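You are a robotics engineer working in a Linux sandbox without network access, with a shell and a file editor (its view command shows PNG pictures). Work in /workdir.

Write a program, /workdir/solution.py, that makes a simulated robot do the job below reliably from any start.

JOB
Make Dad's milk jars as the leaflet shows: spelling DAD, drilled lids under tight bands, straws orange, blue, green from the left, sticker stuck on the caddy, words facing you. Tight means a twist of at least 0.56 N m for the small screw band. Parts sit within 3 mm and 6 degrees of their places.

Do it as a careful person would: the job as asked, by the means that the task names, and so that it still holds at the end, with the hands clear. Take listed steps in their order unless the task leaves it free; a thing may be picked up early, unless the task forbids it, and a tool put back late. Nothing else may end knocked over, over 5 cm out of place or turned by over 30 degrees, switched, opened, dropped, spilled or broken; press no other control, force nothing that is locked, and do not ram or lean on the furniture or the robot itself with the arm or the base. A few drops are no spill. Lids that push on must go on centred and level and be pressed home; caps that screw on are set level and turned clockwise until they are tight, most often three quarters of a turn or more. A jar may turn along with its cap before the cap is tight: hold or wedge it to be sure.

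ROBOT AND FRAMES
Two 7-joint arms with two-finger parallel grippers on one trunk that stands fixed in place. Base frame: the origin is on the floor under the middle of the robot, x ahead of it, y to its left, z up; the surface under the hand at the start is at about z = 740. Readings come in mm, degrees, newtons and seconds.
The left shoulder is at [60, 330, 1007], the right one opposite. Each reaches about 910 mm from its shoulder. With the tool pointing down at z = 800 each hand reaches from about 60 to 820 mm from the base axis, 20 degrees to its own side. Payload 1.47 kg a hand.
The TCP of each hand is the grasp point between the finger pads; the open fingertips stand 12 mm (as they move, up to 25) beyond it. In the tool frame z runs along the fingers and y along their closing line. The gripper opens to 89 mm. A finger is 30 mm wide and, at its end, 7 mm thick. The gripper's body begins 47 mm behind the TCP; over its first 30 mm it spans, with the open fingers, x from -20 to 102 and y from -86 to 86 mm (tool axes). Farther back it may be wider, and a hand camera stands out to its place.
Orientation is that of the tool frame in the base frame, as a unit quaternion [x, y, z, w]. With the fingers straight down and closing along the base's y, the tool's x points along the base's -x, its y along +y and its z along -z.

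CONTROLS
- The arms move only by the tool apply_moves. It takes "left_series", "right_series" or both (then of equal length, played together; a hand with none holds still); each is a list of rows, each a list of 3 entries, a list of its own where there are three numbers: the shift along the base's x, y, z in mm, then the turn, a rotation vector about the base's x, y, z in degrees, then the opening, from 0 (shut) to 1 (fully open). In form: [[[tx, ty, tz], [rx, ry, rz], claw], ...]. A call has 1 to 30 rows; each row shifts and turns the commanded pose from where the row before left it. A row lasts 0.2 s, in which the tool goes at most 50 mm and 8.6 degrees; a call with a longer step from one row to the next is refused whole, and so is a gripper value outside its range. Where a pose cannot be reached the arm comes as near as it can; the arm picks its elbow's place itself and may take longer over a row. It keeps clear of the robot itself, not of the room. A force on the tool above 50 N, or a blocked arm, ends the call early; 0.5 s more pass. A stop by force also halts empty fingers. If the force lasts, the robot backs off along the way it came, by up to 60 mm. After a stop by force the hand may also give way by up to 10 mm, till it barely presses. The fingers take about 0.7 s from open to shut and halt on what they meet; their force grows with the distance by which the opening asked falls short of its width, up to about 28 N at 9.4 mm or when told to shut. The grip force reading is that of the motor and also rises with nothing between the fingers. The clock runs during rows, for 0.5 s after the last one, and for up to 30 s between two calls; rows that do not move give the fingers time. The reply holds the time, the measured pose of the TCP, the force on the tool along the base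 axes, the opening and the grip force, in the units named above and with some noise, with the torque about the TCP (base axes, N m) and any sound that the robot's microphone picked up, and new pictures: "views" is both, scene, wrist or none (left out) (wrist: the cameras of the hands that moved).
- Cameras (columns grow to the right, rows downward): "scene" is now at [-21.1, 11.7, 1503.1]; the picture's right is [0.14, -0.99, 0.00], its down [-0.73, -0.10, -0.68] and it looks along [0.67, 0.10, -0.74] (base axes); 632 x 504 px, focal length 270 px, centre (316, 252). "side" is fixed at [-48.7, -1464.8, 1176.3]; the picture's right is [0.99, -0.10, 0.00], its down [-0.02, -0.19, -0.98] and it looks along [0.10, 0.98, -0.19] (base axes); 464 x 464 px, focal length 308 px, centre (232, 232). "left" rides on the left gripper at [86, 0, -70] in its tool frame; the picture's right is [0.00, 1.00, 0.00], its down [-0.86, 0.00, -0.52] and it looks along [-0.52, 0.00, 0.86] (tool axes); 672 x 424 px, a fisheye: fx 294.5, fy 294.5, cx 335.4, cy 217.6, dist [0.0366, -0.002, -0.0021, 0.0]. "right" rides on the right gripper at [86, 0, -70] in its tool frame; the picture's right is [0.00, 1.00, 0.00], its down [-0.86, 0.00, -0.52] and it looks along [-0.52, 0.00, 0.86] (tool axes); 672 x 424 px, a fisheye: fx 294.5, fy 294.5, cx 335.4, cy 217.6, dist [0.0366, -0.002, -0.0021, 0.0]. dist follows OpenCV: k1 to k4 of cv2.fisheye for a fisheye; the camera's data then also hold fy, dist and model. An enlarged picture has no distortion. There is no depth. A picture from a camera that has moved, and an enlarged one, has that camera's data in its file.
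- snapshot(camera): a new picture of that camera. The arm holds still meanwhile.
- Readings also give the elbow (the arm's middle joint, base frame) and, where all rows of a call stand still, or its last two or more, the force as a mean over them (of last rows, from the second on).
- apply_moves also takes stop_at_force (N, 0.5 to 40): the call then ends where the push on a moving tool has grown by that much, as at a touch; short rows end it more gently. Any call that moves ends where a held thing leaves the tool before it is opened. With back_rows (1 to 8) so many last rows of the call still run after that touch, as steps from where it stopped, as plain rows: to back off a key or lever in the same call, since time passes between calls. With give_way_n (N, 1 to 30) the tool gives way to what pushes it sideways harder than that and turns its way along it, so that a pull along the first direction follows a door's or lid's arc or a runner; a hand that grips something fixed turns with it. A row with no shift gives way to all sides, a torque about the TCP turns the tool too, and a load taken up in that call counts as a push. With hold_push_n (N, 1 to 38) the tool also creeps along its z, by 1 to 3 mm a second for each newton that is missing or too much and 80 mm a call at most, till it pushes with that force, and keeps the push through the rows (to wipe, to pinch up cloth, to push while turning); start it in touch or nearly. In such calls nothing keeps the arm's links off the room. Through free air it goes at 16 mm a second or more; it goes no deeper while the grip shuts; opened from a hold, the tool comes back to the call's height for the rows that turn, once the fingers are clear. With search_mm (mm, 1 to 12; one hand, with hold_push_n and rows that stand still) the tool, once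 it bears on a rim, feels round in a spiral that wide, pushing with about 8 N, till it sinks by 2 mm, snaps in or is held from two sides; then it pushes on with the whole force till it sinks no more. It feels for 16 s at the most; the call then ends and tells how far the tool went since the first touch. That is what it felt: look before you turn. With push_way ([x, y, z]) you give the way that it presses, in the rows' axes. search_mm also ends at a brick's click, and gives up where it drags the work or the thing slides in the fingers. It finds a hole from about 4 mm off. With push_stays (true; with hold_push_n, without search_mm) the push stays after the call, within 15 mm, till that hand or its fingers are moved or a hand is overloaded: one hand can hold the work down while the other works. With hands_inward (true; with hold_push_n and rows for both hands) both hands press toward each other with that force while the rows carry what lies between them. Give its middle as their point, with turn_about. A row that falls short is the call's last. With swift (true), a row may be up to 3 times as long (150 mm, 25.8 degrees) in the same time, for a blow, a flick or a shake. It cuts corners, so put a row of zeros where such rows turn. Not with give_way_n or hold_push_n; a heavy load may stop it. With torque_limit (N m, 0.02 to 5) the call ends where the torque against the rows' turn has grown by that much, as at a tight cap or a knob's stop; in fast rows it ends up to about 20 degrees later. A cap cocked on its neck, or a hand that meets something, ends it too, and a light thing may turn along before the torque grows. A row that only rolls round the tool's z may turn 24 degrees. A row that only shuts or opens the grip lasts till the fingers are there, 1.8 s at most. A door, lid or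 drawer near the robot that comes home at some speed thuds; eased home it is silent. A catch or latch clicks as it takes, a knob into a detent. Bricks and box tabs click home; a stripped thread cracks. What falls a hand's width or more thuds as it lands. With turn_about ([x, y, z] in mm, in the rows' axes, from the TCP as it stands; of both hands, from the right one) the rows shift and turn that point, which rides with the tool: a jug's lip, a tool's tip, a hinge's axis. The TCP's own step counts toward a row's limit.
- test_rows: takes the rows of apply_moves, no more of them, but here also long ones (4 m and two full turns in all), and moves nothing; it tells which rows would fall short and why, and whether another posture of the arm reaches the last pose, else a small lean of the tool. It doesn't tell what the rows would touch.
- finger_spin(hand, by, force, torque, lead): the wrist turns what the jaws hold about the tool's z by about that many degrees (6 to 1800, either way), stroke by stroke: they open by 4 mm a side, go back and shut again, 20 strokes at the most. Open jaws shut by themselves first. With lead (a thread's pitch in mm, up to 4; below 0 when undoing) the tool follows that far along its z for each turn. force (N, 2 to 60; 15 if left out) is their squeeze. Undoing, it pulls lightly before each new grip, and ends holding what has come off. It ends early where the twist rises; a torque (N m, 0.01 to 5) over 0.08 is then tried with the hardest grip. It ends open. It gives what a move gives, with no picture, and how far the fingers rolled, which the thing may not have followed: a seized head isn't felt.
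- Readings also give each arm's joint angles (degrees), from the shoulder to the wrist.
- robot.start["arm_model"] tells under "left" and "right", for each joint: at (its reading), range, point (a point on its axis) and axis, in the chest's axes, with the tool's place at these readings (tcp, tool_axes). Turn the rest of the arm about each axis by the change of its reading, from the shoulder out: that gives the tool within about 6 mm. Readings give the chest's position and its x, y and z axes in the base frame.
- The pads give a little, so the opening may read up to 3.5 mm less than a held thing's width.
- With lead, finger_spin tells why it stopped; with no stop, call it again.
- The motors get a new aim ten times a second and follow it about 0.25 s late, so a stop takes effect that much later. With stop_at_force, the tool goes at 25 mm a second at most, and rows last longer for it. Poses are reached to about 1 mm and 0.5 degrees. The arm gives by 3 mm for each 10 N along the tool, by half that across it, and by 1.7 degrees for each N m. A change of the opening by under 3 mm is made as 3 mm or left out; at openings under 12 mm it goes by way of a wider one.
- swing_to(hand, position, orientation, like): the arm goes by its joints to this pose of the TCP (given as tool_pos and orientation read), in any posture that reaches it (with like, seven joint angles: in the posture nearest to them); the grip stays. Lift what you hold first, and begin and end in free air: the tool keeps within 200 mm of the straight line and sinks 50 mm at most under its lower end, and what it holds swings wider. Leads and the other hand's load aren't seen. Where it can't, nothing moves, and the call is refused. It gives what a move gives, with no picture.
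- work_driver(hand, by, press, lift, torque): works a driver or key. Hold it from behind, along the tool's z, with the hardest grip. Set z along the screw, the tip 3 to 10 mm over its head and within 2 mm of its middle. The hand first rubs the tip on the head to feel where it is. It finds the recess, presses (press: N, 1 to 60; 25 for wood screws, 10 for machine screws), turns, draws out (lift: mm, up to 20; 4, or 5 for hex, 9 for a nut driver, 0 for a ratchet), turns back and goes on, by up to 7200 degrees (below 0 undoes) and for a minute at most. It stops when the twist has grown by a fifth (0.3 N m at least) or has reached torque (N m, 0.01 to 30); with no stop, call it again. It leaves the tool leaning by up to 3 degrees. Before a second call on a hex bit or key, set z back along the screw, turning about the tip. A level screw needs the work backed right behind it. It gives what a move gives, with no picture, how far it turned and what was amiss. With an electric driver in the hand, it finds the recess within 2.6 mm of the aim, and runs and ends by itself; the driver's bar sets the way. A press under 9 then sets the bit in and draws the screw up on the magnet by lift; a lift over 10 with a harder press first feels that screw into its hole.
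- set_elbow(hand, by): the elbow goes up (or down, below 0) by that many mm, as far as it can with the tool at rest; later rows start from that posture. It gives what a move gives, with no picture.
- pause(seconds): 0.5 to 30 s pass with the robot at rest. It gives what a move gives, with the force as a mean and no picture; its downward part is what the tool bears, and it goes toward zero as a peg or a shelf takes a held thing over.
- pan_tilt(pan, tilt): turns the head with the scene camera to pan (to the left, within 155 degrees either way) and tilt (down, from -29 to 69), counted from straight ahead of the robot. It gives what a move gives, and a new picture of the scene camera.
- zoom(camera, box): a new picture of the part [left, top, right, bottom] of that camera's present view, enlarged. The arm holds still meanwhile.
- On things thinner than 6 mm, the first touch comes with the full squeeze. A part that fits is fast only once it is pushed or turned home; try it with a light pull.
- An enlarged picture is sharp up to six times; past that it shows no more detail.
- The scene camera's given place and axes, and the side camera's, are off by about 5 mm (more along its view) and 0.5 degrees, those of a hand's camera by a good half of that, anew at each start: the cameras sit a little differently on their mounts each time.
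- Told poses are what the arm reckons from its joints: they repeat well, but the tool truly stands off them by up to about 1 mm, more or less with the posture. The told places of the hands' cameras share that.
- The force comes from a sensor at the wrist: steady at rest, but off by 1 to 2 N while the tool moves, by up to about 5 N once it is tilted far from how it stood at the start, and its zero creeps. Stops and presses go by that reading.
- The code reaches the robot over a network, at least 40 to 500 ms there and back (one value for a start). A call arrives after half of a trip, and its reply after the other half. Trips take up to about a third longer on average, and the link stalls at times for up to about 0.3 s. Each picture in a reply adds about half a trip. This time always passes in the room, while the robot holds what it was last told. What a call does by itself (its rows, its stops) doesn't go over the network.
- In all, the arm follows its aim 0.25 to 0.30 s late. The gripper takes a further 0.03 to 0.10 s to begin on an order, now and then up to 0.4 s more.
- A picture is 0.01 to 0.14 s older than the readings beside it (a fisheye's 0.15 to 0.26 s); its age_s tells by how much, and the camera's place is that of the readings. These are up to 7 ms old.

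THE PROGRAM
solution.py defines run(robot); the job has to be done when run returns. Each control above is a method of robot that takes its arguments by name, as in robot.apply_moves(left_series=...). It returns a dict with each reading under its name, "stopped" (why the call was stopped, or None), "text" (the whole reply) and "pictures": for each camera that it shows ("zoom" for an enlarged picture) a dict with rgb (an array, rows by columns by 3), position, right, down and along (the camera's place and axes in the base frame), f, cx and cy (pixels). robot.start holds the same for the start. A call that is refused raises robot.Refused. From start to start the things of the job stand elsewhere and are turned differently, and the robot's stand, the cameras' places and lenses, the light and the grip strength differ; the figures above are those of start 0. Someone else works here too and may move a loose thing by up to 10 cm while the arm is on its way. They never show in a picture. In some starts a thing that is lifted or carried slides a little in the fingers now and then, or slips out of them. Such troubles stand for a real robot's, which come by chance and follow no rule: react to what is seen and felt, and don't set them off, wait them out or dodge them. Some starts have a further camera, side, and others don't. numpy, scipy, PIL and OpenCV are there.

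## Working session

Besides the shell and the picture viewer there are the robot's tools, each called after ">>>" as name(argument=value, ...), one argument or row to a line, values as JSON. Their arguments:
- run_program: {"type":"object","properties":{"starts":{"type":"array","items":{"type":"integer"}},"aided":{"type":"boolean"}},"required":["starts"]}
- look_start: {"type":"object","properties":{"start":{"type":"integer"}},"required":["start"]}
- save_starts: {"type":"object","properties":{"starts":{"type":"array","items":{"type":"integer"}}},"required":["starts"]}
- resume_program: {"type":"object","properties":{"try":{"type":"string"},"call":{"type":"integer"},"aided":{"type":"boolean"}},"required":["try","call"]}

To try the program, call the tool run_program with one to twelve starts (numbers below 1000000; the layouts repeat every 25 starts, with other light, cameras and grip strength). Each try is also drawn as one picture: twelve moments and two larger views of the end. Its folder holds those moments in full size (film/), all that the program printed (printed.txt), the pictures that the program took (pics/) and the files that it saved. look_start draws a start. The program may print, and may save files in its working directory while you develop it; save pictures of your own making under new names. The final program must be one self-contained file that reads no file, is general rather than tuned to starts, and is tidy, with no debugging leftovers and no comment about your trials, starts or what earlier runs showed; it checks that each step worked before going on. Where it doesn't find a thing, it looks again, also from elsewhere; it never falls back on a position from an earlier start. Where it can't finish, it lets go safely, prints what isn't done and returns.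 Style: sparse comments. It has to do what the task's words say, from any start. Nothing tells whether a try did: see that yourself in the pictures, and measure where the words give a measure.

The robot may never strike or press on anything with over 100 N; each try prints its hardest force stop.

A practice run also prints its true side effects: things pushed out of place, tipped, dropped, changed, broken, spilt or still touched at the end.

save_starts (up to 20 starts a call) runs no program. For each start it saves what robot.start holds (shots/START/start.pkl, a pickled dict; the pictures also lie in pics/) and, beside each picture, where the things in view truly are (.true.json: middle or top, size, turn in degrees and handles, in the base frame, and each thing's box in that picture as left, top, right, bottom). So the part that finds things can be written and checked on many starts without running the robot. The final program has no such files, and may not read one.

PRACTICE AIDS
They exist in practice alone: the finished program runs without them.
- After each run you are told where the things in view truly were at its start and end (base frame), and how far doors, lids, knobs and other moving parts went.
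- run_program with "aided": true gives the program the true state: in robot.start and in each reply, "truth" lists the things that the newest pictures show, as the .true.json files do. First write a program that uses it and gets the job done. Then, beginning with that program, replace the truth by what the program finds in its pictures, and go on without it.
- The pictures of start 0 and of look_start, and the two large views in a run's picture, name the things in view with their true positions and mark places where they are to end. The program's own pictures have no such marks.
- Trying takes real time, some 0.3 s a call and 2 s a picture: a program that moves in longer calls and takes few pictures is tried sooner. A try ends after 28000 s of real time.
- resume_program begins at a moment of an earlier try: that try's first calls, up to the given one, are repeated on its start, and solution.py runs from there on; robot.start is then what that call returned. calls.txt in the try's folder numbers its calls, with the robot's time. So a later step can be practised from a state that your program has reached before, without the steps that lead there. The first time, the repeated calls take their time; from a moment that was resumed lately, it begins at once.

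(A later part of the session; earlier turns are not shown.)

```bash
cd /workdir; python3 dev/sum.py 046
```

```text
102 C(428,-6,-90) |jar1 822 |jar2 823 |jar3 823 |lid1 867 |lid2 869 |lid3 868 |band1 867 spin529 |band2 866 spin439 |band3 867 spin399 |green ax ax |blue ax ax |orange ax #636 2270s END [] []
107 C(428,-4,-90) |jar1 823 |jar2 823 |jar3 slide[0.0,0.0,4.2] 827 |lid1 slide[0.5,0.0,-2.5] 869 |lid2 870 |lid3 870 |band1 slide[3.1,0.0,-4.6] 871 872 871 871 871 871 871 871 872 871 871 871 871 871 871 871 871 871 871 871 871 872 871 871 <the band doesn't go into its place> 866 spin375 |band2 <the band is not where it was> 866 spin385 |band3 874 874 874 874 873 874 slide[1.5,0.0,-1.2] 874 874 874 874 874 874 874 874 874 874 874 874 874 874 874 874 874 874 <the band doesn't go into its place> C(419,-8,-94) 867 spin489 |green ax ax |blue ax ax |orange ax ax #1193 5616s END [] []
113 C(429,-3,-90) |jar1 840 841 824 |jar2 C(428,-3,-90) 837 840 822 |jar3 822 |lid1 868 |lid2 868 |lid3 867 |band1 867 spin355 |band2 866 spin405 |band3 866 spin546 |green ax |blue ax |orange ax ax #650 2163s END [] []
34 C(429,-4,-90) |jar1 841 837 839 840 839 842 841 822 |jar2 C(430,-4,-89) 823 |jar3 841 842 842 844 822 |lid1 870 |lid2 868 |lid3 867 |band1 866 spin437 |band2 867 spin409 |band3 866 spin349 |green ax |blue ax |orange ax #754 2549s END [] []
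37 C(428,-5,-90) |jar1 <another jar stands in the fingers' way> 822 |jar2 823 |jar3 slide[0.0,0.0,5.0] 829 |lid1 867 |lid2 869 |lid3 867 |band1 866 spin398 |band2 866 spin359 |band3 874 873 874 874 874 866 spin438 |green ax |blue ax |orange ax #666 2600s END [] []
50 C(428,-5,-90) |jar1 839 840 839 839 822 |jar2 C(428,-4,-90) 822 |jar3 slide[0.0,0.0,6.8] 829 |lid1 868 |lid2 870 |lid3 867 |band1 866 spin410 |band2 875 867 spin438 |band3 866 spin627 |green ax ax |blue ax ax |orange ax #705 3613s END [] []
51 C(428,-6,-90) |jar1 <another jar stands in the fingers' way> 822 |jar2 822 |jar3 822 |lid1 868 |lid2 868 |lid3 868 |band1 874 874 874 866 spin343 |band2 <the band is not in the hand> 874 874 866 spin344 |band3 866 spin398 |green ax ax |blue ax ax |orange ax #734 2895s END [] []
54 C(427,-3,-90) |jar1 <another jar stands in the fingers' way> 836 823 |jar2 840 823 |jar3 839 822 |lid1 868 |lid2 867 |lid3 867 |band1 866 spin449 |band2 866 spin399 |band3 874 867 spin412 |green ax |blue ax ax |orange ax ax #689 3670s END [] []
55 C(428,-7,-90) |jar1 823 |jar2 slide[0.0,0.0,2.6] 826 |jar3 822 |lid1 867 |lid2 869 |lid3 870 |band1 874 874 867 spin368 |band2 866 spin449 |band3 866 spin442 |green ax ax |blue ax ax |orange ax ax #673 2956s END [] []
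58 C(428,-5,-90) |jar1 822 |jar2 821 |jar3 822 |lid1 867 |lid2 868 |lid3 869 |band1 867 spin353 |band2 874 867 spin350 |band3 <the fingers met something beside the band> 867 spin349 |green ax |blue ax |orange ax #647 2635s END [] []
64 C(428,-5,-90) |jar1 822 |jar2 822 |jar3 823 |lid1 868 870 |lid2 867 |lid3 868 |band1 867 spin409 |band2 867 spin409 |band3 867 spin457 |green ax |blue ax |orange ax #658 2425s END [] []
65 C(428,-6,-90) C(428,-5,-90) |jar1 822 |jar2 840 839 840 842 822 |jar3 slide[0.0,0.0,5.9] 829 |lid1 869 |lid2 868 |lid3 869 |band1 <the band is not in the hand> slide[1.6,0.0,-1.1] 874 874 875 874 875 875 875 874 875 874 874 875 874 875 867 spin468 |band2 866 spin535 |band3 861 spin355 |green ax ax |blue ax |orange ax #802 2850s END [] []
```

```bash
cd /workdir && awk '/===== band 1/,/===== tightening band 1/' runs/046_start107/say.txt | cut -c1-260 | head -70
```

```text
#392 1230s ===== band 1 time 701.9
#398 1242s place_band.steady_caddy.visit_caddy.measure_caddy.see caddy 0.58 [428.88  -3.69 776.59] yaw 1.0 tilt 0.0 true [428.0, -4.0] yaw -90 tilt 0 z [740.0, 774.0]
#405 1260s    place_band.steady_caddy left [377.1, 116.5, 793.2] F [-0.1, -0.2, 0.7] T [0.07, -0.03, 0.05] gap 0.0 stopped in row 9 (left hand): the force on the tool changed by as much
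#406 1267s    place_band.steady_caddy left [376.8, 116.5, 793.1] F [-1.1, -0.5, 15.5] T [-0.04, -0.01, 0.05] gap 0.0 
#409 1275s survey band 0.80(752,-202) 0.79(752,-391) 0.79(752,-297) 0.65(399,-34) 0.56(453,-16) 0.55(447,67)
#413 1299s place_band.fetch.examine.see band 0.78 [ 746.04 -275.77  760.94] yaw 0.0 tilt 0.0 true [747.0, -277.0] yaw -90 tilt 0 z [746.0, 760.0]
#416 1311s place_band.fetch.examine.look_down.see band 0.77 [ 746.37 -276.19  761.61] yaw 0.0 tilt 0.0 true [747.0, -277.0] yaw -90 tilt 0 z [746.0, 760.0]
#419 1328s    place_band.fetch.take right [745.9, -275.9, 771.3] F [0.2, 0.0, 0.8] T [0.01, 0.02, 0.01] gap 65.6 
#423 1344s place_band.fetch.take.__init__ band 0.47 [ 745.17 -280.41  759.57] yaw 0.0 tilt 0.0 true [746.0, -277.0] yaw -90 tilt 0 z [746.0, 761.0]
#430 1391s place_band.look_down.see lid 0.83 [451.82  71.42 850.7 ] yaw 0.0 tilt 0.0 true [453.0, 71.0] yaw -95 tilt 0 z [846.0, 849.0]
#433 1406s place_band.seat.look band 0.59 [452.11  70.96 874.92] yaw -0.6 tilt 0.3 true [453.0, 71.0] yaw -101 tilt 0 z [860.0, 874.0]
#433 1406s place_band.seat held band [ 2.91 -1.2   7.02] slide [ 3.07  0.   -4.58] tilt 0.4 pos [451.93  74.69 875.77] true [453.0, 71.0] yaw -101 tilt 0 z [860.0, 874.0]
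#441 1441s    place_band.seat.lower right [452.4, 67.6, 870.9] F [0.1, 0.0, 1.1] T [0.0, 0.02, 0.01] gap 50.4 stopped in row 6 (right hand): the force on the tool changed by as muc
#450 1480s    place_band.seat.lower right [451.8, 69.1, 871.5] F [0.1, -0.2, 1.1] T [0.03, 0.01, 0.01] gap 50.4 stopped in row 5 (right hand): the force on the tool changed by as muc
#459 1521s    place_band.seat.lower right [452.4, 66.9, 871.0] F [0.2, 0.2, 1.3] T [-0.05, 0.01, 0.01] gap 50.4 stopped in row 6 (right hand): the force on the tool changed by as muc
#467 1560s    place_band.seat.lower right [453.3, 69.4, 871.3] F [0.0, 0.0, 1.3] T [-0.01, -0.02, 0.01] gap 50.4 stopped in row 5 (right hand): the force on the tool changed by as muc
#476 1600s    place_band.seat.lower right [451.6, 68.9, 870.9] F [0.0, 0.0, 0.9] T [-0.02, 0.0, 0.01] gap 50.4 stopped in row 6 (right hand): the force on the tool changed by as muc
#485 1639s    place_band.seat.lower right [454.0, 67.8, 871.1] F [-0.1, 0.1, 1.1] T [-0.03, -0.03, 0.01] gap 50.4 stopped in row 6 (right hand): the force on the tool changed by as muc
#489 1653s place_band.seat held band [ 2.91 -1.2   7.02] slide [0. 0. 0.] tilt 0.4 pos [451.38  71.39 871.46] true [453.0, 68.0] yaw -100 tilt 1 z [855.0, 870.0]
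#497 1689s    place_band.seat.lower right [452.4, 69.3, 871.1] F [0.0, -0.1, 1.1] T [-0.01, -0.01, 0.01] gap 50.4 stopped in row 6 (right hand): the force on the tool changed by as muc
#506 1729s    place_band.seat.lower right [452.3, 67.9, 871.2] F [0.0, 0.3, 0.8] T [-0.05, -0.02, 0.01] gap 50.4 stopped in row 6 (right hand): the force on the tool changed by as muc
#515 1771s    place_band.seat.lower right [454.5, 69.7, 871.8] F [-0.5, 0.1, 0.8] T [-0.01, -0.08, 0.01] gap 50.4 stopped in row 5 (right hand): the force on the tool changed by as muc
#521 1798s    place_band.seat.lower right [451.4, 69.5, 871.2] F [-0.2, 0.1, 1.7] T [0.01, -0.04, 0.01] gap 50.4 stopped in row 6 (right hand): the force on the tool changed by as muc
#530 1840s    place_band.seat.lower right [453.4, 67.9, 871.1] F [-0.3, 0.2, 1.0] T [-0.03, -0.05, 0.02] gap 50.4 stopped in row 6 (right hand): the force on the tool changed by as muc
#539 1880s    place_band.seat.lower right [453.6, 70.5, 871.4] F [-0.4, 0.1, 1.2] T [0.0, -0.07, 0.0] gap 50.4 stopped in row 6 (right hand): the force on the tool changed by as muc
#543 1897s place_band.seat held band [ 2.91 -1.2   7.02] slide [0. 0. 0.] tilt 0.4 pos [451.09  70.99 870.57] true [453.0, 67.0] yaw -100 tilt 0 z [855.0, 869.0]
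#551 1935s    place_band.seat.lower right [451.3, 68.2, 871.2] F [-0.1, 0.1, 1.3] T [-0.01, -0.02, 0.01] gap 50.4 stopped in row 6 (right hand): the force on the tool changed by as muc
#559 1970s    place_band.seat.lower right [454.6, 68.3, 871.2] F [-0.2, -0.3, 1.1] T [0.04, -0.03, 0.01] gap 50.4 stopped in row 6 (right hand): the force on the tool changed by as muc
#568 2009s    place_band.seat.lower right [452.4, 70.4, 871.1] F [-0.3, 0.2, 0.9] T [-0.03, -0.03, 0.01] gap 50.4 stopped in row 6 (right hand): the force on the tool changed by as muc
#577 2051s    place_band.seat.lower right [453.0, 67.9, 871.0] F [0.0, 0.0, 0.8] T [0.0, -0.01, 0.01] gap 50.4 stopped in row 6 (right hand): the force on the tool changed by as muc
#585 2087s    place_band.seat.lower right [454.0, 69.8, 871.2] F [0.1, -0.2, 0.7] T [0.03, 0.01, 0.01] gap 50.4 stopped in row 6 (right hand): the force on the tool changed by as muc
#589 2108s    place_band.seat.lower right [451.5, 68.9, 871.0] F [0.1, -0.2, 1.2] T [0.0, 0.02, 0.01] gap 50.4 stopped in row 6 (right hand): the force on the tool changed by as muc
#593 2124s place_band.seat held band [ 2.91 -1.2   7.02] slide [0. 0. 0.] tilt 0.4 pos [451.63  71.04 871.25] true [453.0, 67.0] yaw -100 tilt 0 z [855.0, 870.0]
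#601 2156s    place_band.seat.lower right [454.1, 67.7, 871.1] F [0.3, 0.0, 0.8] T [0.0, 0.04, 0.01] gap 50.4 stopped in row 5 (right hand): the force on the tool changed by as muc
#610 2189s    place_band.seat.lower right [452.6, 70.8, 871.0] F [0.2, 0.2, 0.6] T [-0.03, 0.03, 0.0] gap 50.4 stopped in row 6 (right hand): the force on the tool changed by as muc
#619 2226s    place_band.seat.lower right [451.8, 67.5, 871.2] F [0.4, 0.1, 1.2] T [-0.02, 0.05, 0.01] gap 50.4 stopped in row 6 (right hand): the force on the tool changed by as muc
#628 2267s    place_band.seat.lower right [455.1, 68.5, 872.0] F [0.3, -0.1, 1.0] T [0.01, 0.04, 0.01] gap 50.4 stopped in row 5 (right hand): the force on the tool changed by as muc
#632 2288s    place_band.seat.lower right [451.4, 69.7, 871.0] F [0.1, 0.3, 0.6] T [-0.06, 0.0, 0.01] gap 50.4 stopped in row 6 (right hand): the force on the tool changed by as muc
#641 2330s    place_band.seat.lower right [453.7, 66.9, 871.0] F [0.2, 0.0, 0.9] T [-0.01, 0.03, 0.0] gap 50.4 stopped in row 6 (right hand): the force on the tool changed by as muc
#642 2335s TROUBLE place_band.seat the band doesn't go into its place
#645 2377s    let_go.set_down right [398.4, -204.5, 785.5] F [0.4, 0.1, 0.7] T [-0.01, 0.06, 0.0] gap 50.4 
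#646 2386s    let_go.set_down right [398.6, -204.4, 763.7] F [0.5, 0.2, 0.8] T [-0.03, 0.06, 0.01] gap 50.4 stopped in row 9 (right hand): the force on the tool changed by as muc
#656 2428s survey caddy 0.68(424,-17) 0.61(480,-17) 0.51(424,-88) 0.49(823,-147) 0.49(546,-249) 0.48(846,364)
#661 2440s place_band.steady_caddy.visit_caddy.measure_caddy.see caddy 0.60 [428.78  -3.35 776.38] yaw 1.0 tilt 0.0 true [428.0, -4.0] yaw -90 tilt 0 z [740.0, 774.0]
#668 2459s    place_band.steady_caddy left [377.3, 116.4, 793.4] F [-0.4, 0.2, 0.7] T [0.03, -0.08, 0.08] gap 0.0 stopped in row 9 (left hand): the force on the tool changed by as much
#669 2467s    place_band.steady_caddy left [377.2, 116.5, 793.2] F [-1.0, 0.2, 17.7] T [-0.08, -0.08, 0.11] gap 0.0 
#673 2487s place_band.fetch.examine.see band 0.86 [ 397.35 -204.27  754.77] yaw 0.0 tilt 0.0 true [399.0, -205.0] yaw -101 tilt 0 z [740.0, 754.0]
#676 2498s place_band.fetch.examine.look_down.see band 0.85 [ 397.55 -204.36  755.31] yaw 0.0 tilt 0.0 true [399.0, -205.0] yaw -101 tilt 0 z [740.0, 754.0]
#679 2516s    place_band.fetch.take right [398.3, -204.5, 765.5] F [0.4, 0.0, 1.0] T [0.01, 0.06, 0.0] gap 65.6 
#683 2535s place_band.fetch.take.__init__ band 0.73 [ 396.9  -205.08  754.56] yaw 0.0 tilt 0.0 true [398.0, -205.0] yaw -101 tilt 0 z [740.0, 754.0]
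#689 2566s place_band.look_down.see lid 0.81 [451.65  72.1  850.68] yaw 0.0 tilt 0.0 true [453.0, 71.0] yaw -96 tilt 0 z [846.0, 849.0]
#692 2581s place_band.seat held band [ 0.02 -1.15 11.7 ] slide [0. 0. 0.] tilt 0.3 pos [451.83  71.84 871.2 ] true [453.0, 71.0] yaw -101 tilt 0 z [857.0, 871.0]
#700 2619s    place_band.seat.lower right [452.9, 71.4, 866.4] F [0.6, 0.2, 1.1] T [-0.06, 0.06, 0.0] gap 50.4 stopped in row 10 (right hand): the force on the tool changed by as mu
#700 2619s ===== tightening band 1 time 1165.7
```

View /workdir/runs/046_start107/film.png

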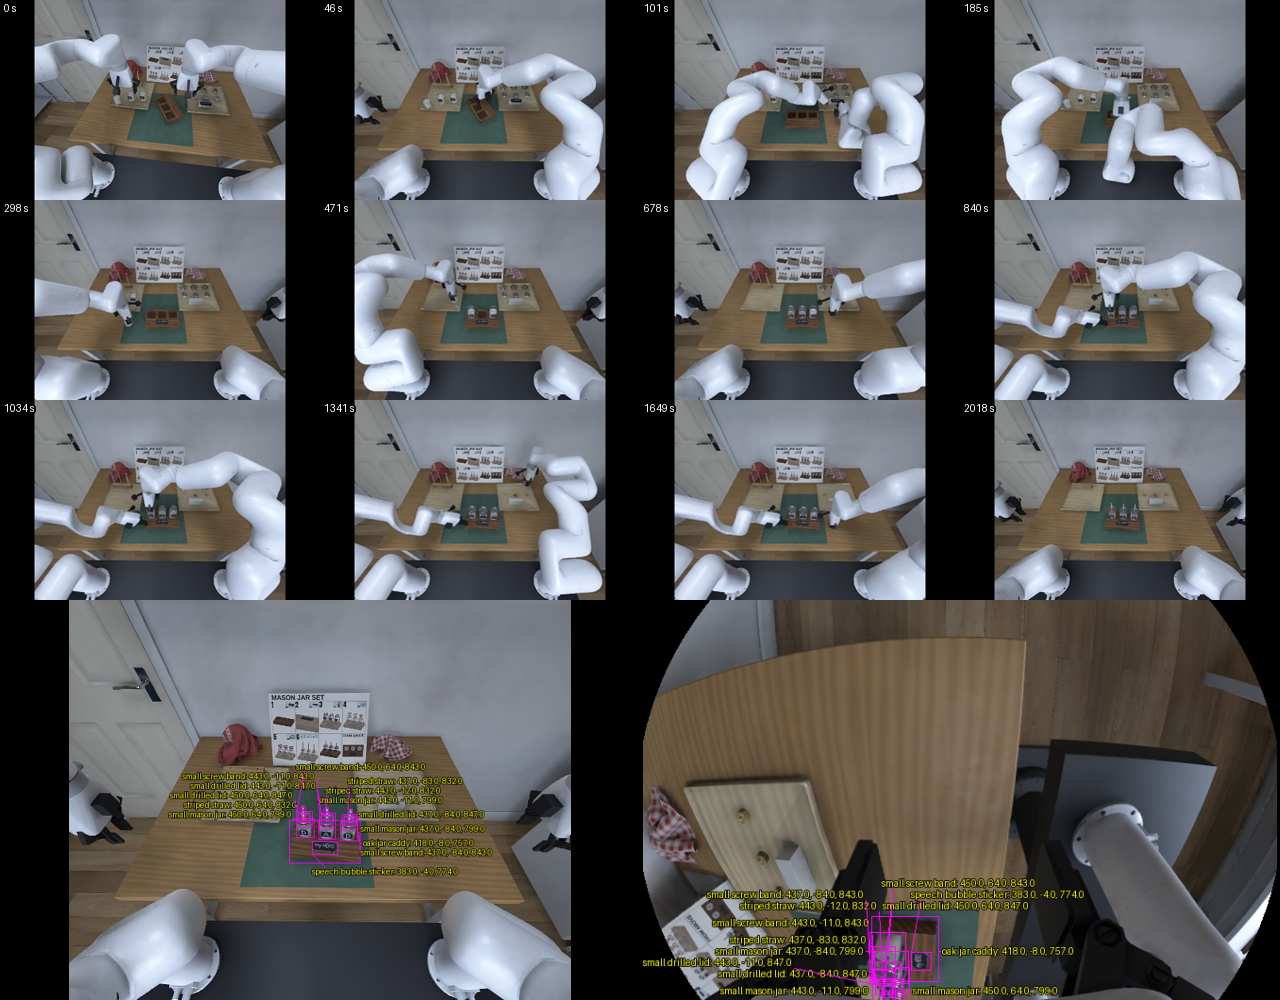

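```bash
cd /workdir && f(){ awk "/===== band $2/,/===== tightening band $2/" runs/046_start$1/say.txt | grep -v "survey\|steady" | sed 's/stopped in row.*//; s/place_band\.//; s/ yaw 0.0 tilt 0.0//' | cut -c1-200 | awk '/lower/{n++; if(n>4 && n%4) next} {print}' ; echo; }; f 107 3; f 65 1; f 37 3
```

```text
#760 3275s ===== band 3 time 1310.7
#764 3316s fetch.examine.see band 0.76 [ 746.09 -367.89  760.91] true [747.0, -369.0] yaw -90 tilt 0 z [746.0, 760.0]
#767 3329s fetch.examine.look_down.see band 0.77 [ 746.66 -368.26  761.45] true [747.0, -369.0] yaw -90 tilt 0 z [746.0, 760.0]
#770 3349s    fetch.take right [746.2, -368.2, 771.1] F [0.1, 0.1, 1.1] T [-0.02, 0.02, 0.01] gap 64.9 
#774 3367s fetch.take.__init__ band 0.46 [ 744.83 -369.69  760.17] true [746.0, -369.0] yaw -90 tilt 0 z [746.0, 760.0]
#781 3412s look_down.see lid 0.27 [456.95 -82.73 846.63] true [439.0, -83.0] yaw -95 tilt 0 z [846.0, 849.0]
#784 3427s seat held band [-0.01 -1.09 11.3 ] slide [0. 0. 0.] tilt 0.3 pos [456.67 -82.98 871.19] true [458.0, -83.0] yaw -90 tilt 0 z [857.0, 871.0]
#792 3467s    seat.lower right [457.5, -82.8, 873.5] F [0.0, 0.0, 1.1] T [0.01, 0.0, 0.01] gap 51.3 
#801 3512s    seat.lower right [457.2, -83.0, 873.7] F [0.0, 0.0, 0.8] T [0.0, 0.0, 0.01] gap 51.3 
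#810 3558s    seat.lower right [457.3, -83.3, 873.5] F [0.0, 0.0, 0.8] T [-0.01, 0.0, 0.01] gap 51.3 
#819 3602s    seat.lower right [458.6, -82.4, 873.5] F [0.2, 0.1, 1.3] T [-0.01, 0.04, 0.01] gap 51.3 
#836 3691s seat.look band 0.65 [457.42 -82.62 872.12] yaw 0.2 tilt 0.7 true [458.0, -83.0] yaw -90 tilt 0 z [857.0, 871.0]
#836 3691s seat held band [ 1.46 -1.09 10.05] slide [ 1.48  0.   -1.25] tilt 0.5 pos [456.97 -81.3  872.05] true [458.0, -83.0] yaw -90 tilt 0 z [857.0, 871.0]
#853 3773s    seat.lower right [457.1, -85.1, 873.6] F [0.0, 0.0, 0.7] T [0.0, 0.01, 0.02] gap 51.3 
#889 3961s    seat.lower right [458.6, -83.2, 873.7] F [0.0, -0.4, 1.1] T [0.05, 0.01, 0.02] gap 51.3 
#893 3978s seat held band [ 1.46 -1.09 10.05] slide [0. 0. 0.] tilt 0.5 pos [457.08 -82.48 871.04] true [458.0, -84.0] yaw -90 tilt 0 z [856.0, 870.0]
#923 4128s    seat.lower right [457.2, -85.2, 873.6] F [0.1, -0.3, 0.9] T [0.04, 0.02, 0.02] gap 51.3 
#939 4201s seat held band [ 1.46 -1.09 10.05] slide [0. 0. 0.] tilt 0.5 pos [456.8  -82.79 871.04] true [458.0, -85.0] yaw -90 tilt 0 z [856.0, 870.0]
#956 4280s    seat.lower right [457.6, -82.1, 873.5] F [0.2, -0.3, 1.0] T [0.03, 0.03, 0.03] gap 51.3 
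#992 4447s    seat.lower right [458.4, -85.5, 873.9] F [0.2, -0.5, 0.8] T [0.07, 0.04, 0.03] gap 51.3 
#993 4452s TROUBLE seat the band doesn't go into its place
#996 4487s    let_go.set_down right [398.0, -204.7, 785.9] F [0.7, -0.4, 0.9] T [0.06, 0.1, 0.03] gap 51.3 
#997 4496s    let_go.set_down right [397.5, -203.9, 765.0] F [0.6, -0.3, 0.8] T [0.04, 0.09, 0.03] gap 51.3 
#1022 4595s fetch.examine.see band 0.86 [ 396.43 -203.69  754.82] true [398.0, -204.0] yaw -90 tilt 0 z [740.0, 754.0]
#1025 4606s fetch.examine.look_down.see band 0.86 [ 396.71 -203.39  755.5 ] true [398.0, -204.0] yaw -90 tilt 0 z [740.0, 754.0]
#1030 4634s    fetch.take right [397.0, -203.4, 765.6] F [0.4, -0.1, 0.8] T [0.02, 0.06, 0.04] gap 64.9 
#1034 4653s fetch.take.__init__ band 0.71 [ 396.28 -203.96  754.52] true [397.0, -204.0] yaw -90 tilt 0 z [740.0, 754.0]
#1040 4683s look_down.see lid 0.77 [437.97 -82.64 850.72] true [439.0, -83.0] yaw -95 tilt 0 z [846.0, 849.0]
#1043 4697s seat held band [ 0.01 -0.85 11.7 ] slide [0. 0. 0.] tilt 0.2 pos [437.46 -82.21 871.5 ] true [439.0, -83.0] yaw -90 tilt 0 z [857.0, 871.0]
#1051 4737s ===== tightening band 3 time 1740.8

#415 1083s ===== band 1 time 610.8
#434 1145s fetch.examine.see band 0.80 [ 731.33 -373.87  759.39] true [730.0, -374.0] yaw -92 tilt 0 z [746.0, 760.0]
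#437 1157s fetch.examine.look_down.see band 0.80 [ 731.58 -373.74  760.55] true [730.0, -374.0] yaw -92 tilt 0 z [746.0, 760.0]
#440 1175s    fetch.take right [731.3, -374.3, 772.1] F [0.1, 0.5, -0.1] T [-0.1, 0.03, -0.02] gap 65.7 
#442 1184s TROUBLE fetch.take.__init__.__init__.feel the band is not in the hand
#469 1285s fetch.examine.see band 0.79 [ 689.4  -331.19  759.16] true [688.0, -331.0] yaw -93 tilt 0 z [746.0, 760.0]
#472 1294s fetch.examine.look_down.see band 0.78 [ 689.46 -331.06  760.68] true [688.0, -331.0] yaw -93 tilt 0 z [746.0, 760.0]
#475 1307s    fetch.take right [689.8, -330.7, 772.1] F [-0.1, 0.2, 0.3] T [-0.05, 0.0, -0.01] gap 65.7 
#479 1320s fetch.take.__init__ band 0.49 [ 690.84 -334.38  758.23] true [689.0, -331.0] yaw -93 tilt 0 z [746.0, 760.0]
#486 1354s look_down.see lid 0.75 [454.99  68.94 850.  ] true [454.0, 69.0] yaw -93 tilt 0 z [846.0, 849.0]
#489 1367s seat.look band 0.50 [455.98  67.47 871.23] yaw -0.0 tilt 1.2 true [454.0, 69.0] yaw -93 tilt 0 z [858.0, 872.0]
#489 1367s seat held band [ 1.38  1.   11.1 ] slide [ 1.64  0.   -1.1 ] tilt 1.4 pos [455.03  70.79 872.6 ] true [454.0, 69.0] yaw -93 tilt 0 z [858.0, 872.0]
#492 1379s    seat.lower right [453.4, 67.3, 874.4] F [0.3, 0.0, 0.7] T [-0.02, 0.03, 0.0] gap 51.1 
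#501 1410s    seat.lower right [452.3, 68.1, 873.7] F [0.0, 0.1, 0.4] T [-0.05, 0.0, 0.0] gap 51.1 
#510 1438s    seat.lower right [453.9, 66.4, 874.7] F [0.2, 0.2, 0.5] T [-0.07, 0.05, 0.0] gap 51.1 
#519 1468s    seat.lower right [454.0, 68.3, 874.5] F [0.2, 0.2, 0.4] T [-0.05, 0.03, -0.01] gap 51.1 
#536 1522s seat held band [ 1.38  1.   11.1 ] slide [0. 0. 0.] tilt 1.4 pos [454.61  68.56 870.43] true [454.0, 67.0] yaw -93 tilt 1 z [855.0, 871.0]
#548 1566s    seat.lower right [452.9, 66.6, 874.3] F [0.0, 0.0, 0.7] T [-0.03, 0.0, -0.01] gap 51.1 
#580 1675s    seat.lower right [453.8, 69.1, 874.9] F [0.0, -0.1, 0.7] T [-0.01, 0.03, -0.01] gap 51.1 
#584 1686s seat held band [ 1.38  1.   11.1 ] slide [0. 0. 0.] tilt 1.4 pos [454.92  69.16 871.15] true [454.0, 67.0] yaw -93 tilt 2 z [855.0, 872.0]
#605 1762s ===== tightening band 1 time 851.5

#484 1765s ===== band 3 time 795.0
#488 1801s fetch.examine.see band 0.78 [ 739.64 -469.95  759.49] true [740.0, -469.0] yaw -89 tilt 0 z [746.0, 760.0]
#491 1813s fetch.examine.look_down.see band 0.75 [ 739.4  -469.74  760.44] true [740.0, -469.0] yaw -89 tilt 0 z [746.0, 760.0]
#494 1833s    fetch.take right [738.8, -470.0, 771.1] F [-0.1, 0.3, 0.0] T [-0.05, 0.0, 0.0] gap 65.5 
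#498 1851s fetch.take.__init__ band 0.68 [ 738.34 -469.61  760.79] true [739.0, -469.0] yaw -89 tilt 0 z [746.0, 760.0]
#505 1907s look_down.see lid 0.78 [451.3  -80.25 849.63] true [453.0, -79.0] yaw -89 tilt 0 z [846.0, 848.0]
#508 1921s seat held band [ 0.26 -0.53 11.5 ] slide [0. 0. 0.] tilt 0.2 pos [451.87 -80.64 871.09] true [453.0, -80.0] yaw -89 tilt 0 z [857.0, 871.0]
#516 1959s    seat.lower right [451.5, -80.2, 873.6] F [0.0, 0.1, 0.3] T [-0.01, -0.03, -0.01] gap 51.2 
#524 1996s    seat.lower right [451.5, -80.1, 873.4] F [-0.3, 0.2, 0.8] T [-0.05, -0.03, 0.0] gap 51.2 
#528 2018s    seat.lower right [452.4, -80.6, 873.5] F [0.1, 0.2, 0.8] T [-0.04, 0.0, -0.01] gap 51.2 
#537 2059s    seat.lower right [451.4, -79.5, 873.5] F [-0.2, 0.3, 0.5] T [-0.04, -0.01, 0.0] gap 51.2 
#551 2127s ===== tightening band 3 time 882.0
```

```bash
cd /workdir && cat dev/ln.py; cat dev/lg.py; python3 dev/ln.py 4 400 046_start107:416,423,430,433,489,683,692
```

```text
exec(open('/workdir/dev/lg.py').read().split("if __name__")[0])
ims=[]
for a in sys.argv[3:]:
    r,ns=a.split(':')
    for n in ns.split(','):
        e=[e for e in entries(r) if e['n']==int(n)][0]
        im=pic(e)['rgb'];im=(255*(im/255.)**.75).astype(np.uint8);cv2.putText(im,'%s %d %s'%(r[-3:],e['n'],e['tag'][-25:]),(5,20),0,.7,(255,255,0),2);ims.append(im)
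tile(ims,'/workdir/pics/m.png',int(sys.argv[1]),int(sys.argv[2]))
import json,glob,sys,os,cv2,numpy as np
np.set_printoptions(precision=2,suppress=True,linewidth=200)
def entries(run,tag=None):
    out=[]
    if not run.startswith('/'): run='/workdir/runs/'+run
    L=[json.loads(l) for l in open(run+'/log.jsonl')]
    F=sorted([f[:-5] for f in glob.glob(run+'/pics/*.json') if 'true' not in f],key=lambda f:int(os.path.basename(f).split('_')[0]))[-len(L):]
    for e,f in zip(L,F):
        assert f.endswith(e['name']),(f,e['n'])
        e['path']=f
        if tag is None or e['tag']==tag or (tag.endswith('*') and e['tag'].startswith(tag[:-1])):
            e['run']=run;out.append(e)
    return out
def epath(e): return e['path']
def pic(e):
    f=epath(e);p=json.load(open(f+'.json'));p['rgb']=cv2.imread(f+'.png')[...,::-1].copy();return p
def tile(ims,out,cols=3,w=None):
    if w: ims=[cv2.resize(i,None,fx=w/i.shape[1],fy=w/i.shape[1],interpolation=cv2.INTER_AREA) for i in ims]
    H=max(i.shape[0] for i in ims);W=max(i.shape[1] for i in ims);rows=(len(ims)+cols-1)//cols
    o=np.zeros((rows*H,cols*W,3),np.uint8)
    for k,i in enumerate(ims): o[k//cols*H:k//cols*H+i.shape[0],k%cols*W:k%cols*W+i.shape[1]]=i[...,::-1] if i.ndim==3 else i[...,None]
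    cv2.imwrite(out,o)
if __name__=='__main__':
    run=sys.argv[1];ims=[]
    for t in sys.argv[4:]:
        sel=None
        if ':' in t: t,sel=t.split(':');sel=[int(x) for x in sel.split(',')]
        E=entries(run,t)
        for e in (E if sel is None else [E[i] for i in sel]):
            im=pic(e)['rgb'];im=(255*(im/255.)**.75).astype(np.uint8);cv2.putText(im,'%d %s'%(e['n'],e['tag']),(5,20),0,.7,(255,255,0),2);ims.append(im)
    tile(ims,'/workdir/pics/m.png',int(sys.argv[2]),int(sys.argv[3]))
```

View /workdir/pics/m.png

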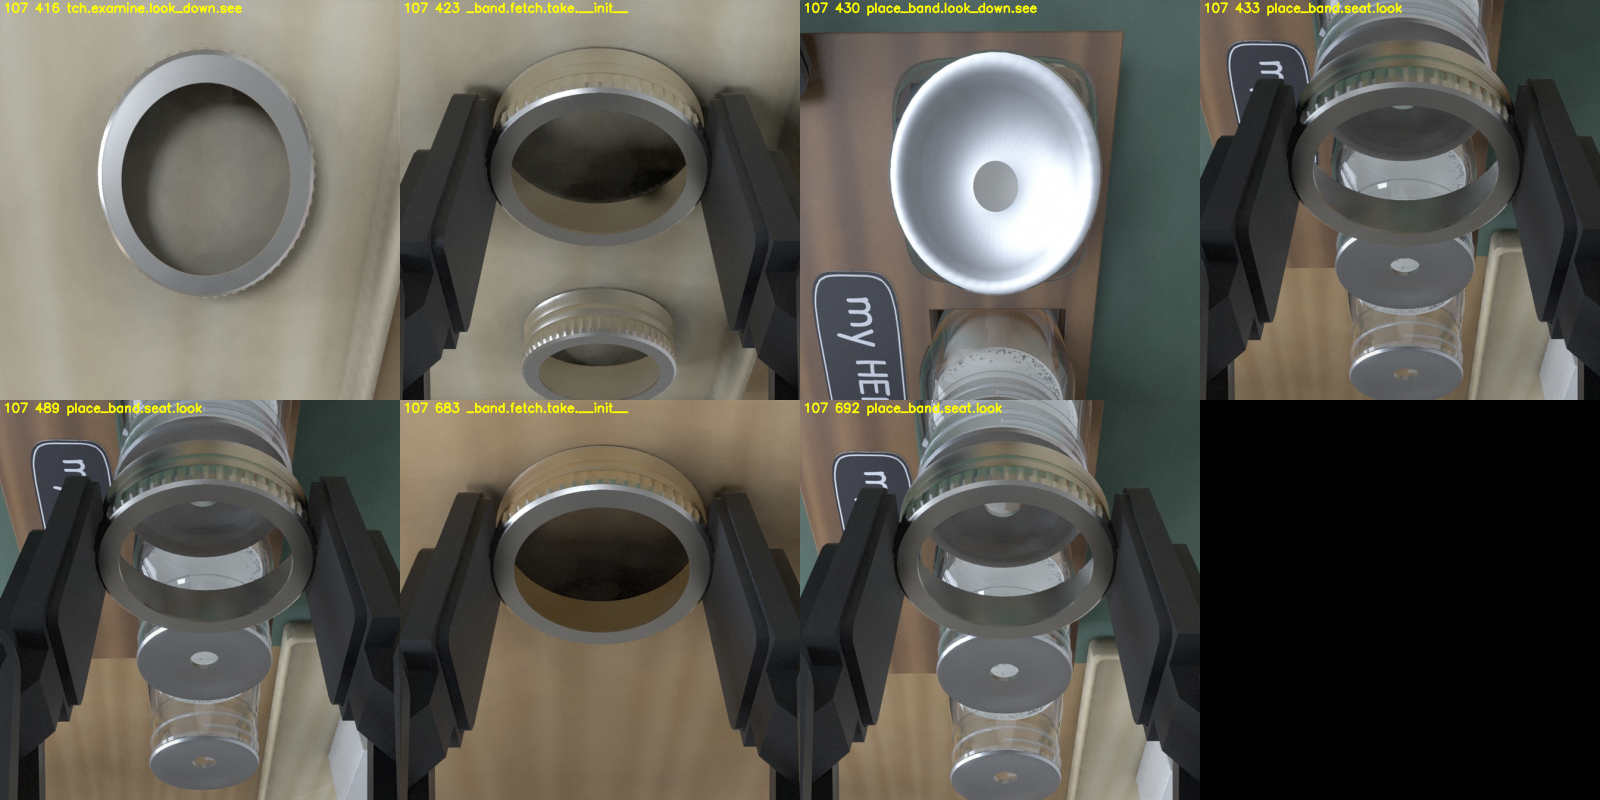

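```bash
cd /workdir && awk '/===== tightening band 1/,/===== band 3/' runs/046_start107/say.txt | grep -v survey | sed 's/stopped in row.*//; s/place_band\.//; s/ yaw 0.0 tilt 0.0//' | cut -c1-240; python3 - <<'E'
import json
for l in open('/workdir/runs/046_start107/log.jsonl'):
    e=json.loads(l)
    if 660<e['n']<800:
        print(e['n'],e['tag'][-30:],[(t['centre'][:2],t['yaw']) for t in e['truth'] if 'caddy' in t['name']])
E
```

```text
#700 2619s ===== tightening band 1 time 1165.7
#701 2726s    tighten right [452.0, 70.6, 862.6] F [0.1, 0.0, 0.7] T [-0.01, 0.01, 0.0] gap 75.2 the twist at the wrist rose to the torque asked for
#701 2726s ['fingers rolled: 375.0', 'strokes: 4', 'stopped: the twist at the wrist rose to the torque asked for']
#708 2759s ===== band 2 time 1204.3
#716 2801s fetch.examine.see band 0.38 [383.49 -25.86 756.6 ] 
#716 2801s TROUBLE fetch.examine.see the band is not where it was
#719 2819s fetch.examine.see band 0.77 [ 745.89 -183.8   761.02] true [747.0, -185.0] yaw -90 tilt 0 z [746.0, 760.0]
#722 2830s fetch.examine.look_down.see band 0.80 [ 746.32 -184.25  761.5 ] true [747.0, -185.0] yaw -90 tilt 0 z [746.0, 760.0]
#727 2854s    fetch.take right [746.0, -184.1, 771.3] F [0.3, 0.0, 0.9] T [0.01, 0.05, 0.0] gap 64.9 
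#731 2871s fetch.take.__init__ band 0.54 [ 744.79 -185.47  760.4 ] true [746.0, -185.0] yaw -90 tilt 0 z [746.0, 760.0]
#738 2914s look_down.see lid 0.80 [444.98  -8.37 850.79] true [446.0, -9.0] yaw -94 tilt 0 z [846.0, 849.0]
#741 2926s look_down.see lid 0.77 [444.75  -8.33 850.64] true [446.0, -9.0] yaw -94 tilt 0 z [846.0, 849.0]
#744 2942s seat held band [-0.01 -0.83 11.4 ] slide [0. 0. 0.] tilt 0.5 pos [445.27  -8.94 871.01] true [446.0, -9.0] yaw -90 tilt 0 z [857.0, 871.0]
#752 2986s    seat.lower right [445.3, -7.9, 866.5] F [0.1, 0.4, 0.6] T [-0.03, -0.04, 0.01] gap 51.3 
#752 2986s ===== tightening band 2 time 1272.8
#753 3198s    tighten right [444.9, -8.1, 861.1] F [0.2, 0.0, 0.8] T [0.01, 0.02, 0.0] gap 64.0 the twist at the wrist rose to the torque asked for
#753 3198s ['fingers rolled: 385.0', 'strokes: 4', 'stopped: the twist at the wrist rose to the torque asked for']
#760 3275s ===== band 3 time 1310.7
661 .visit_caddy.measure_caddy.see [([428.0, -4.0], -90.0)]
673 place_band.fetch.examine.see [([428.0, -4.0], -90.0)]
676 nd.fetch.examine.look_down.see [([428.0, -4.0], -90.0)]
683 place_band.fetch.take.__init__ [([428.0, -4.0], -90.0)]
689 place_band.look_down.see [([428.0, -4.0], -90.0)]
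692 place_band.seat.look [([428.0, -4.0], -90.0)]
710 etch.survey.<genexpr>.overview [([420.0, -8.0], -94.0)]
711 etch.survey.<genexpr>.overview [([420.0, -8.0], -94.0)]
712 etch.survey.<genexpr>.overview [([420.0, -8.0], -94.0)]
716 place_band.fetch.examine.see [([420.0, -8.0], -94.0)]
719 place_band.fetch.examine.see [([420.0, -8.0], -94.0)]
722 nd.fetch.examine.look_down.see [([420.0, -8.0], -94.0)]
731 place_band.fetch.take.__init__ [([420.0, -8.0], -94.0)]
738 place_band.look_down.see [([420.0, -8.0], -94.0)]
741 place_band.look_down.see [([420.0, -8.0], -94.0)]
744 place_band.seat.look [([420.0, -8.0], -94.0)]
764 place_band.fetch.examine.see [([419.0, -8.0], -94.0)]
767 nd.fetch.examine.look_down.see [([419.0, -8.0], -94.0)]
774 place_band.fetch.take.__init__ [([419.0, -8.0], -94.0)]
781 place_band.look_down.see [([419.0, -8.0], -94.0)]
784 place_band.seat.look [([419.0, -8.0], -94.0)]
```

```bash
cd /workdir && grep -h -A0 "TROUBLE" runs/0[3-4]*/say.txt | cut -d' ' -f4- | sort | uniq -c | sort -rn | head -40; grep -n "^#\(669\|70[0-8]\) " runs/046_start107/moves.txt | cut -c1-260
```

```text
     24 --
      6 place_jar.examine_jar another jar stands in the fingers' way
      3 place_jar the fingers met the jar
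      3 place_jar no jar was found
      3 lay_sticker.peel_sticker.see the sticker is not where it was
      2 place_band.seat the band doesn't go into its place
      2 place_band.fetch.take.__init__.__init__.feel the band is not in the hand
      1 place_jar.examine_jar no jar with a label that is wanted
      1 place_jar.__init__.feel the jar is not in the hand
      1 place_jar the jar didn't go into its pocket
      1 place_caddy the fingers missed the caddy's deck
      1 place_band.fetch.take the fingers met something beside the band
      1 place_band.fetch.examine.see the band is not where it was
669:#669 1118.5 place_band.steady_caddy apply_moves l n8 d[0. 0. 0.] r[0. 0. 0.] g0.0 {'hold_push_n': 15, 'push_stays': True} -> [377.2, 116.5, 793.2] F [-1.0, 0.2, 17.7] T [-0.08, -0.08, 0.11] g 0.0 j [ 106  -55 -100  159   42    4  -39] 
700:#700 1165.7 place_band.seat.lower apply_moves r n13 d[  0.    0.  -16.5] r[0. 0. 0.] g0.0 {'stop_at_force': 3} -> [452.9, 71.4, 866.4] F [0.6, 0.2, 1.1] T [-0.06, 0.06, 0.0] g 50.4 j [ 55  24 -10 104   5  53 -48] stopped in row 10 (right hand): the force o
701:#701 1194.7 tighten finger_spin r  {'hand': 'right', 'by': 720, 'force': 20, 'torque': 0.8, 'lead': 4} -> [452.0, 70.6, 862.6] F [0.1, 0.0, 0.7] T [-0.01, 0.01, 0.0] g 75.2 j [ 71  26 -29 104  15  53 146] the twist at the wrist rose to the torque asked for
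702:#702 1196.8 tighten apply_moves r n1 d[0. 0. 0.] r[0. 0. 0.] g0.0  -> [452.0, 70.6, 862.8] F [0.7, 0.4, 0.5] T [-0.03, 0.05, 0.01] g 51.3 j [ 71  26 -29 104  15  53 146] 
703:#703 1197.9 tighten apply_moves r n1 d[0. 0. 0.] r[ 0.   0.  -1.5] g0.0  -> [452.1, 70.1, 862.8] F [0.8, -1.0, 0.7] T [-0.04, 0.02, 0.05] g 51.3 j [ 72  26 -30 104  15  53 147] 
704:#704 1199.1 tighten apply_moves r n1 d[0. 0. 0.] r[ 0.   0.  -1.5] g0.0  -> [452.3, 70.1, 862.9] F [1.3, -0.5, 0.7] T [-0.05, -0.06, 0.08] g 51.3 j [ 72  26 -30 104  15  53 149] 
705:#705 1200.3 tighten apply_moves r n1 d[0. 0. 0.] r[ 0.   0.  -1.5] g0.0  -> [452.4, 70.1, 862.9] F [1.7, -0.2, 0.8] T [-0.02, -0.01, 0.53] g 51.3 j [ 72  26 -30 104  15  53 149] 
706:#706 1201.6 tighten apply_moves r n2 d[0. 0. 0.] r[0.  0.  7.2] g0.0  -> [452.2, 70.6, 862.8] F [-0.9, -0.1, 0.8] T [0.0, 0.14, 0.0] g 51.3 j [ 71  26 -29 104  15  53 144] 
707:#707 1203.0 tighten apply_moves r n1 d[0. 0. 0.] r[0. 0. 0.] g66.0  -> [451.9, 70.5, 862.9] F [-0.1, 0.1, 0.7] T [-0.01, -0.02, 0.0] g 66.0 j [ 71  26 -29 104  15  53 144] 
708:#708 1204.3 tighten apply_moves r n2 d[ 0.   0.  37.4] r[0. 0. 0.] g66.0  -> [452.0, 70.1, 900.4] F [0.1, 0.0, 0.6] T [0.0, 0.02, 0.0] g 66.0 j [ 72  23 -30 102  12  58 145] 
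```

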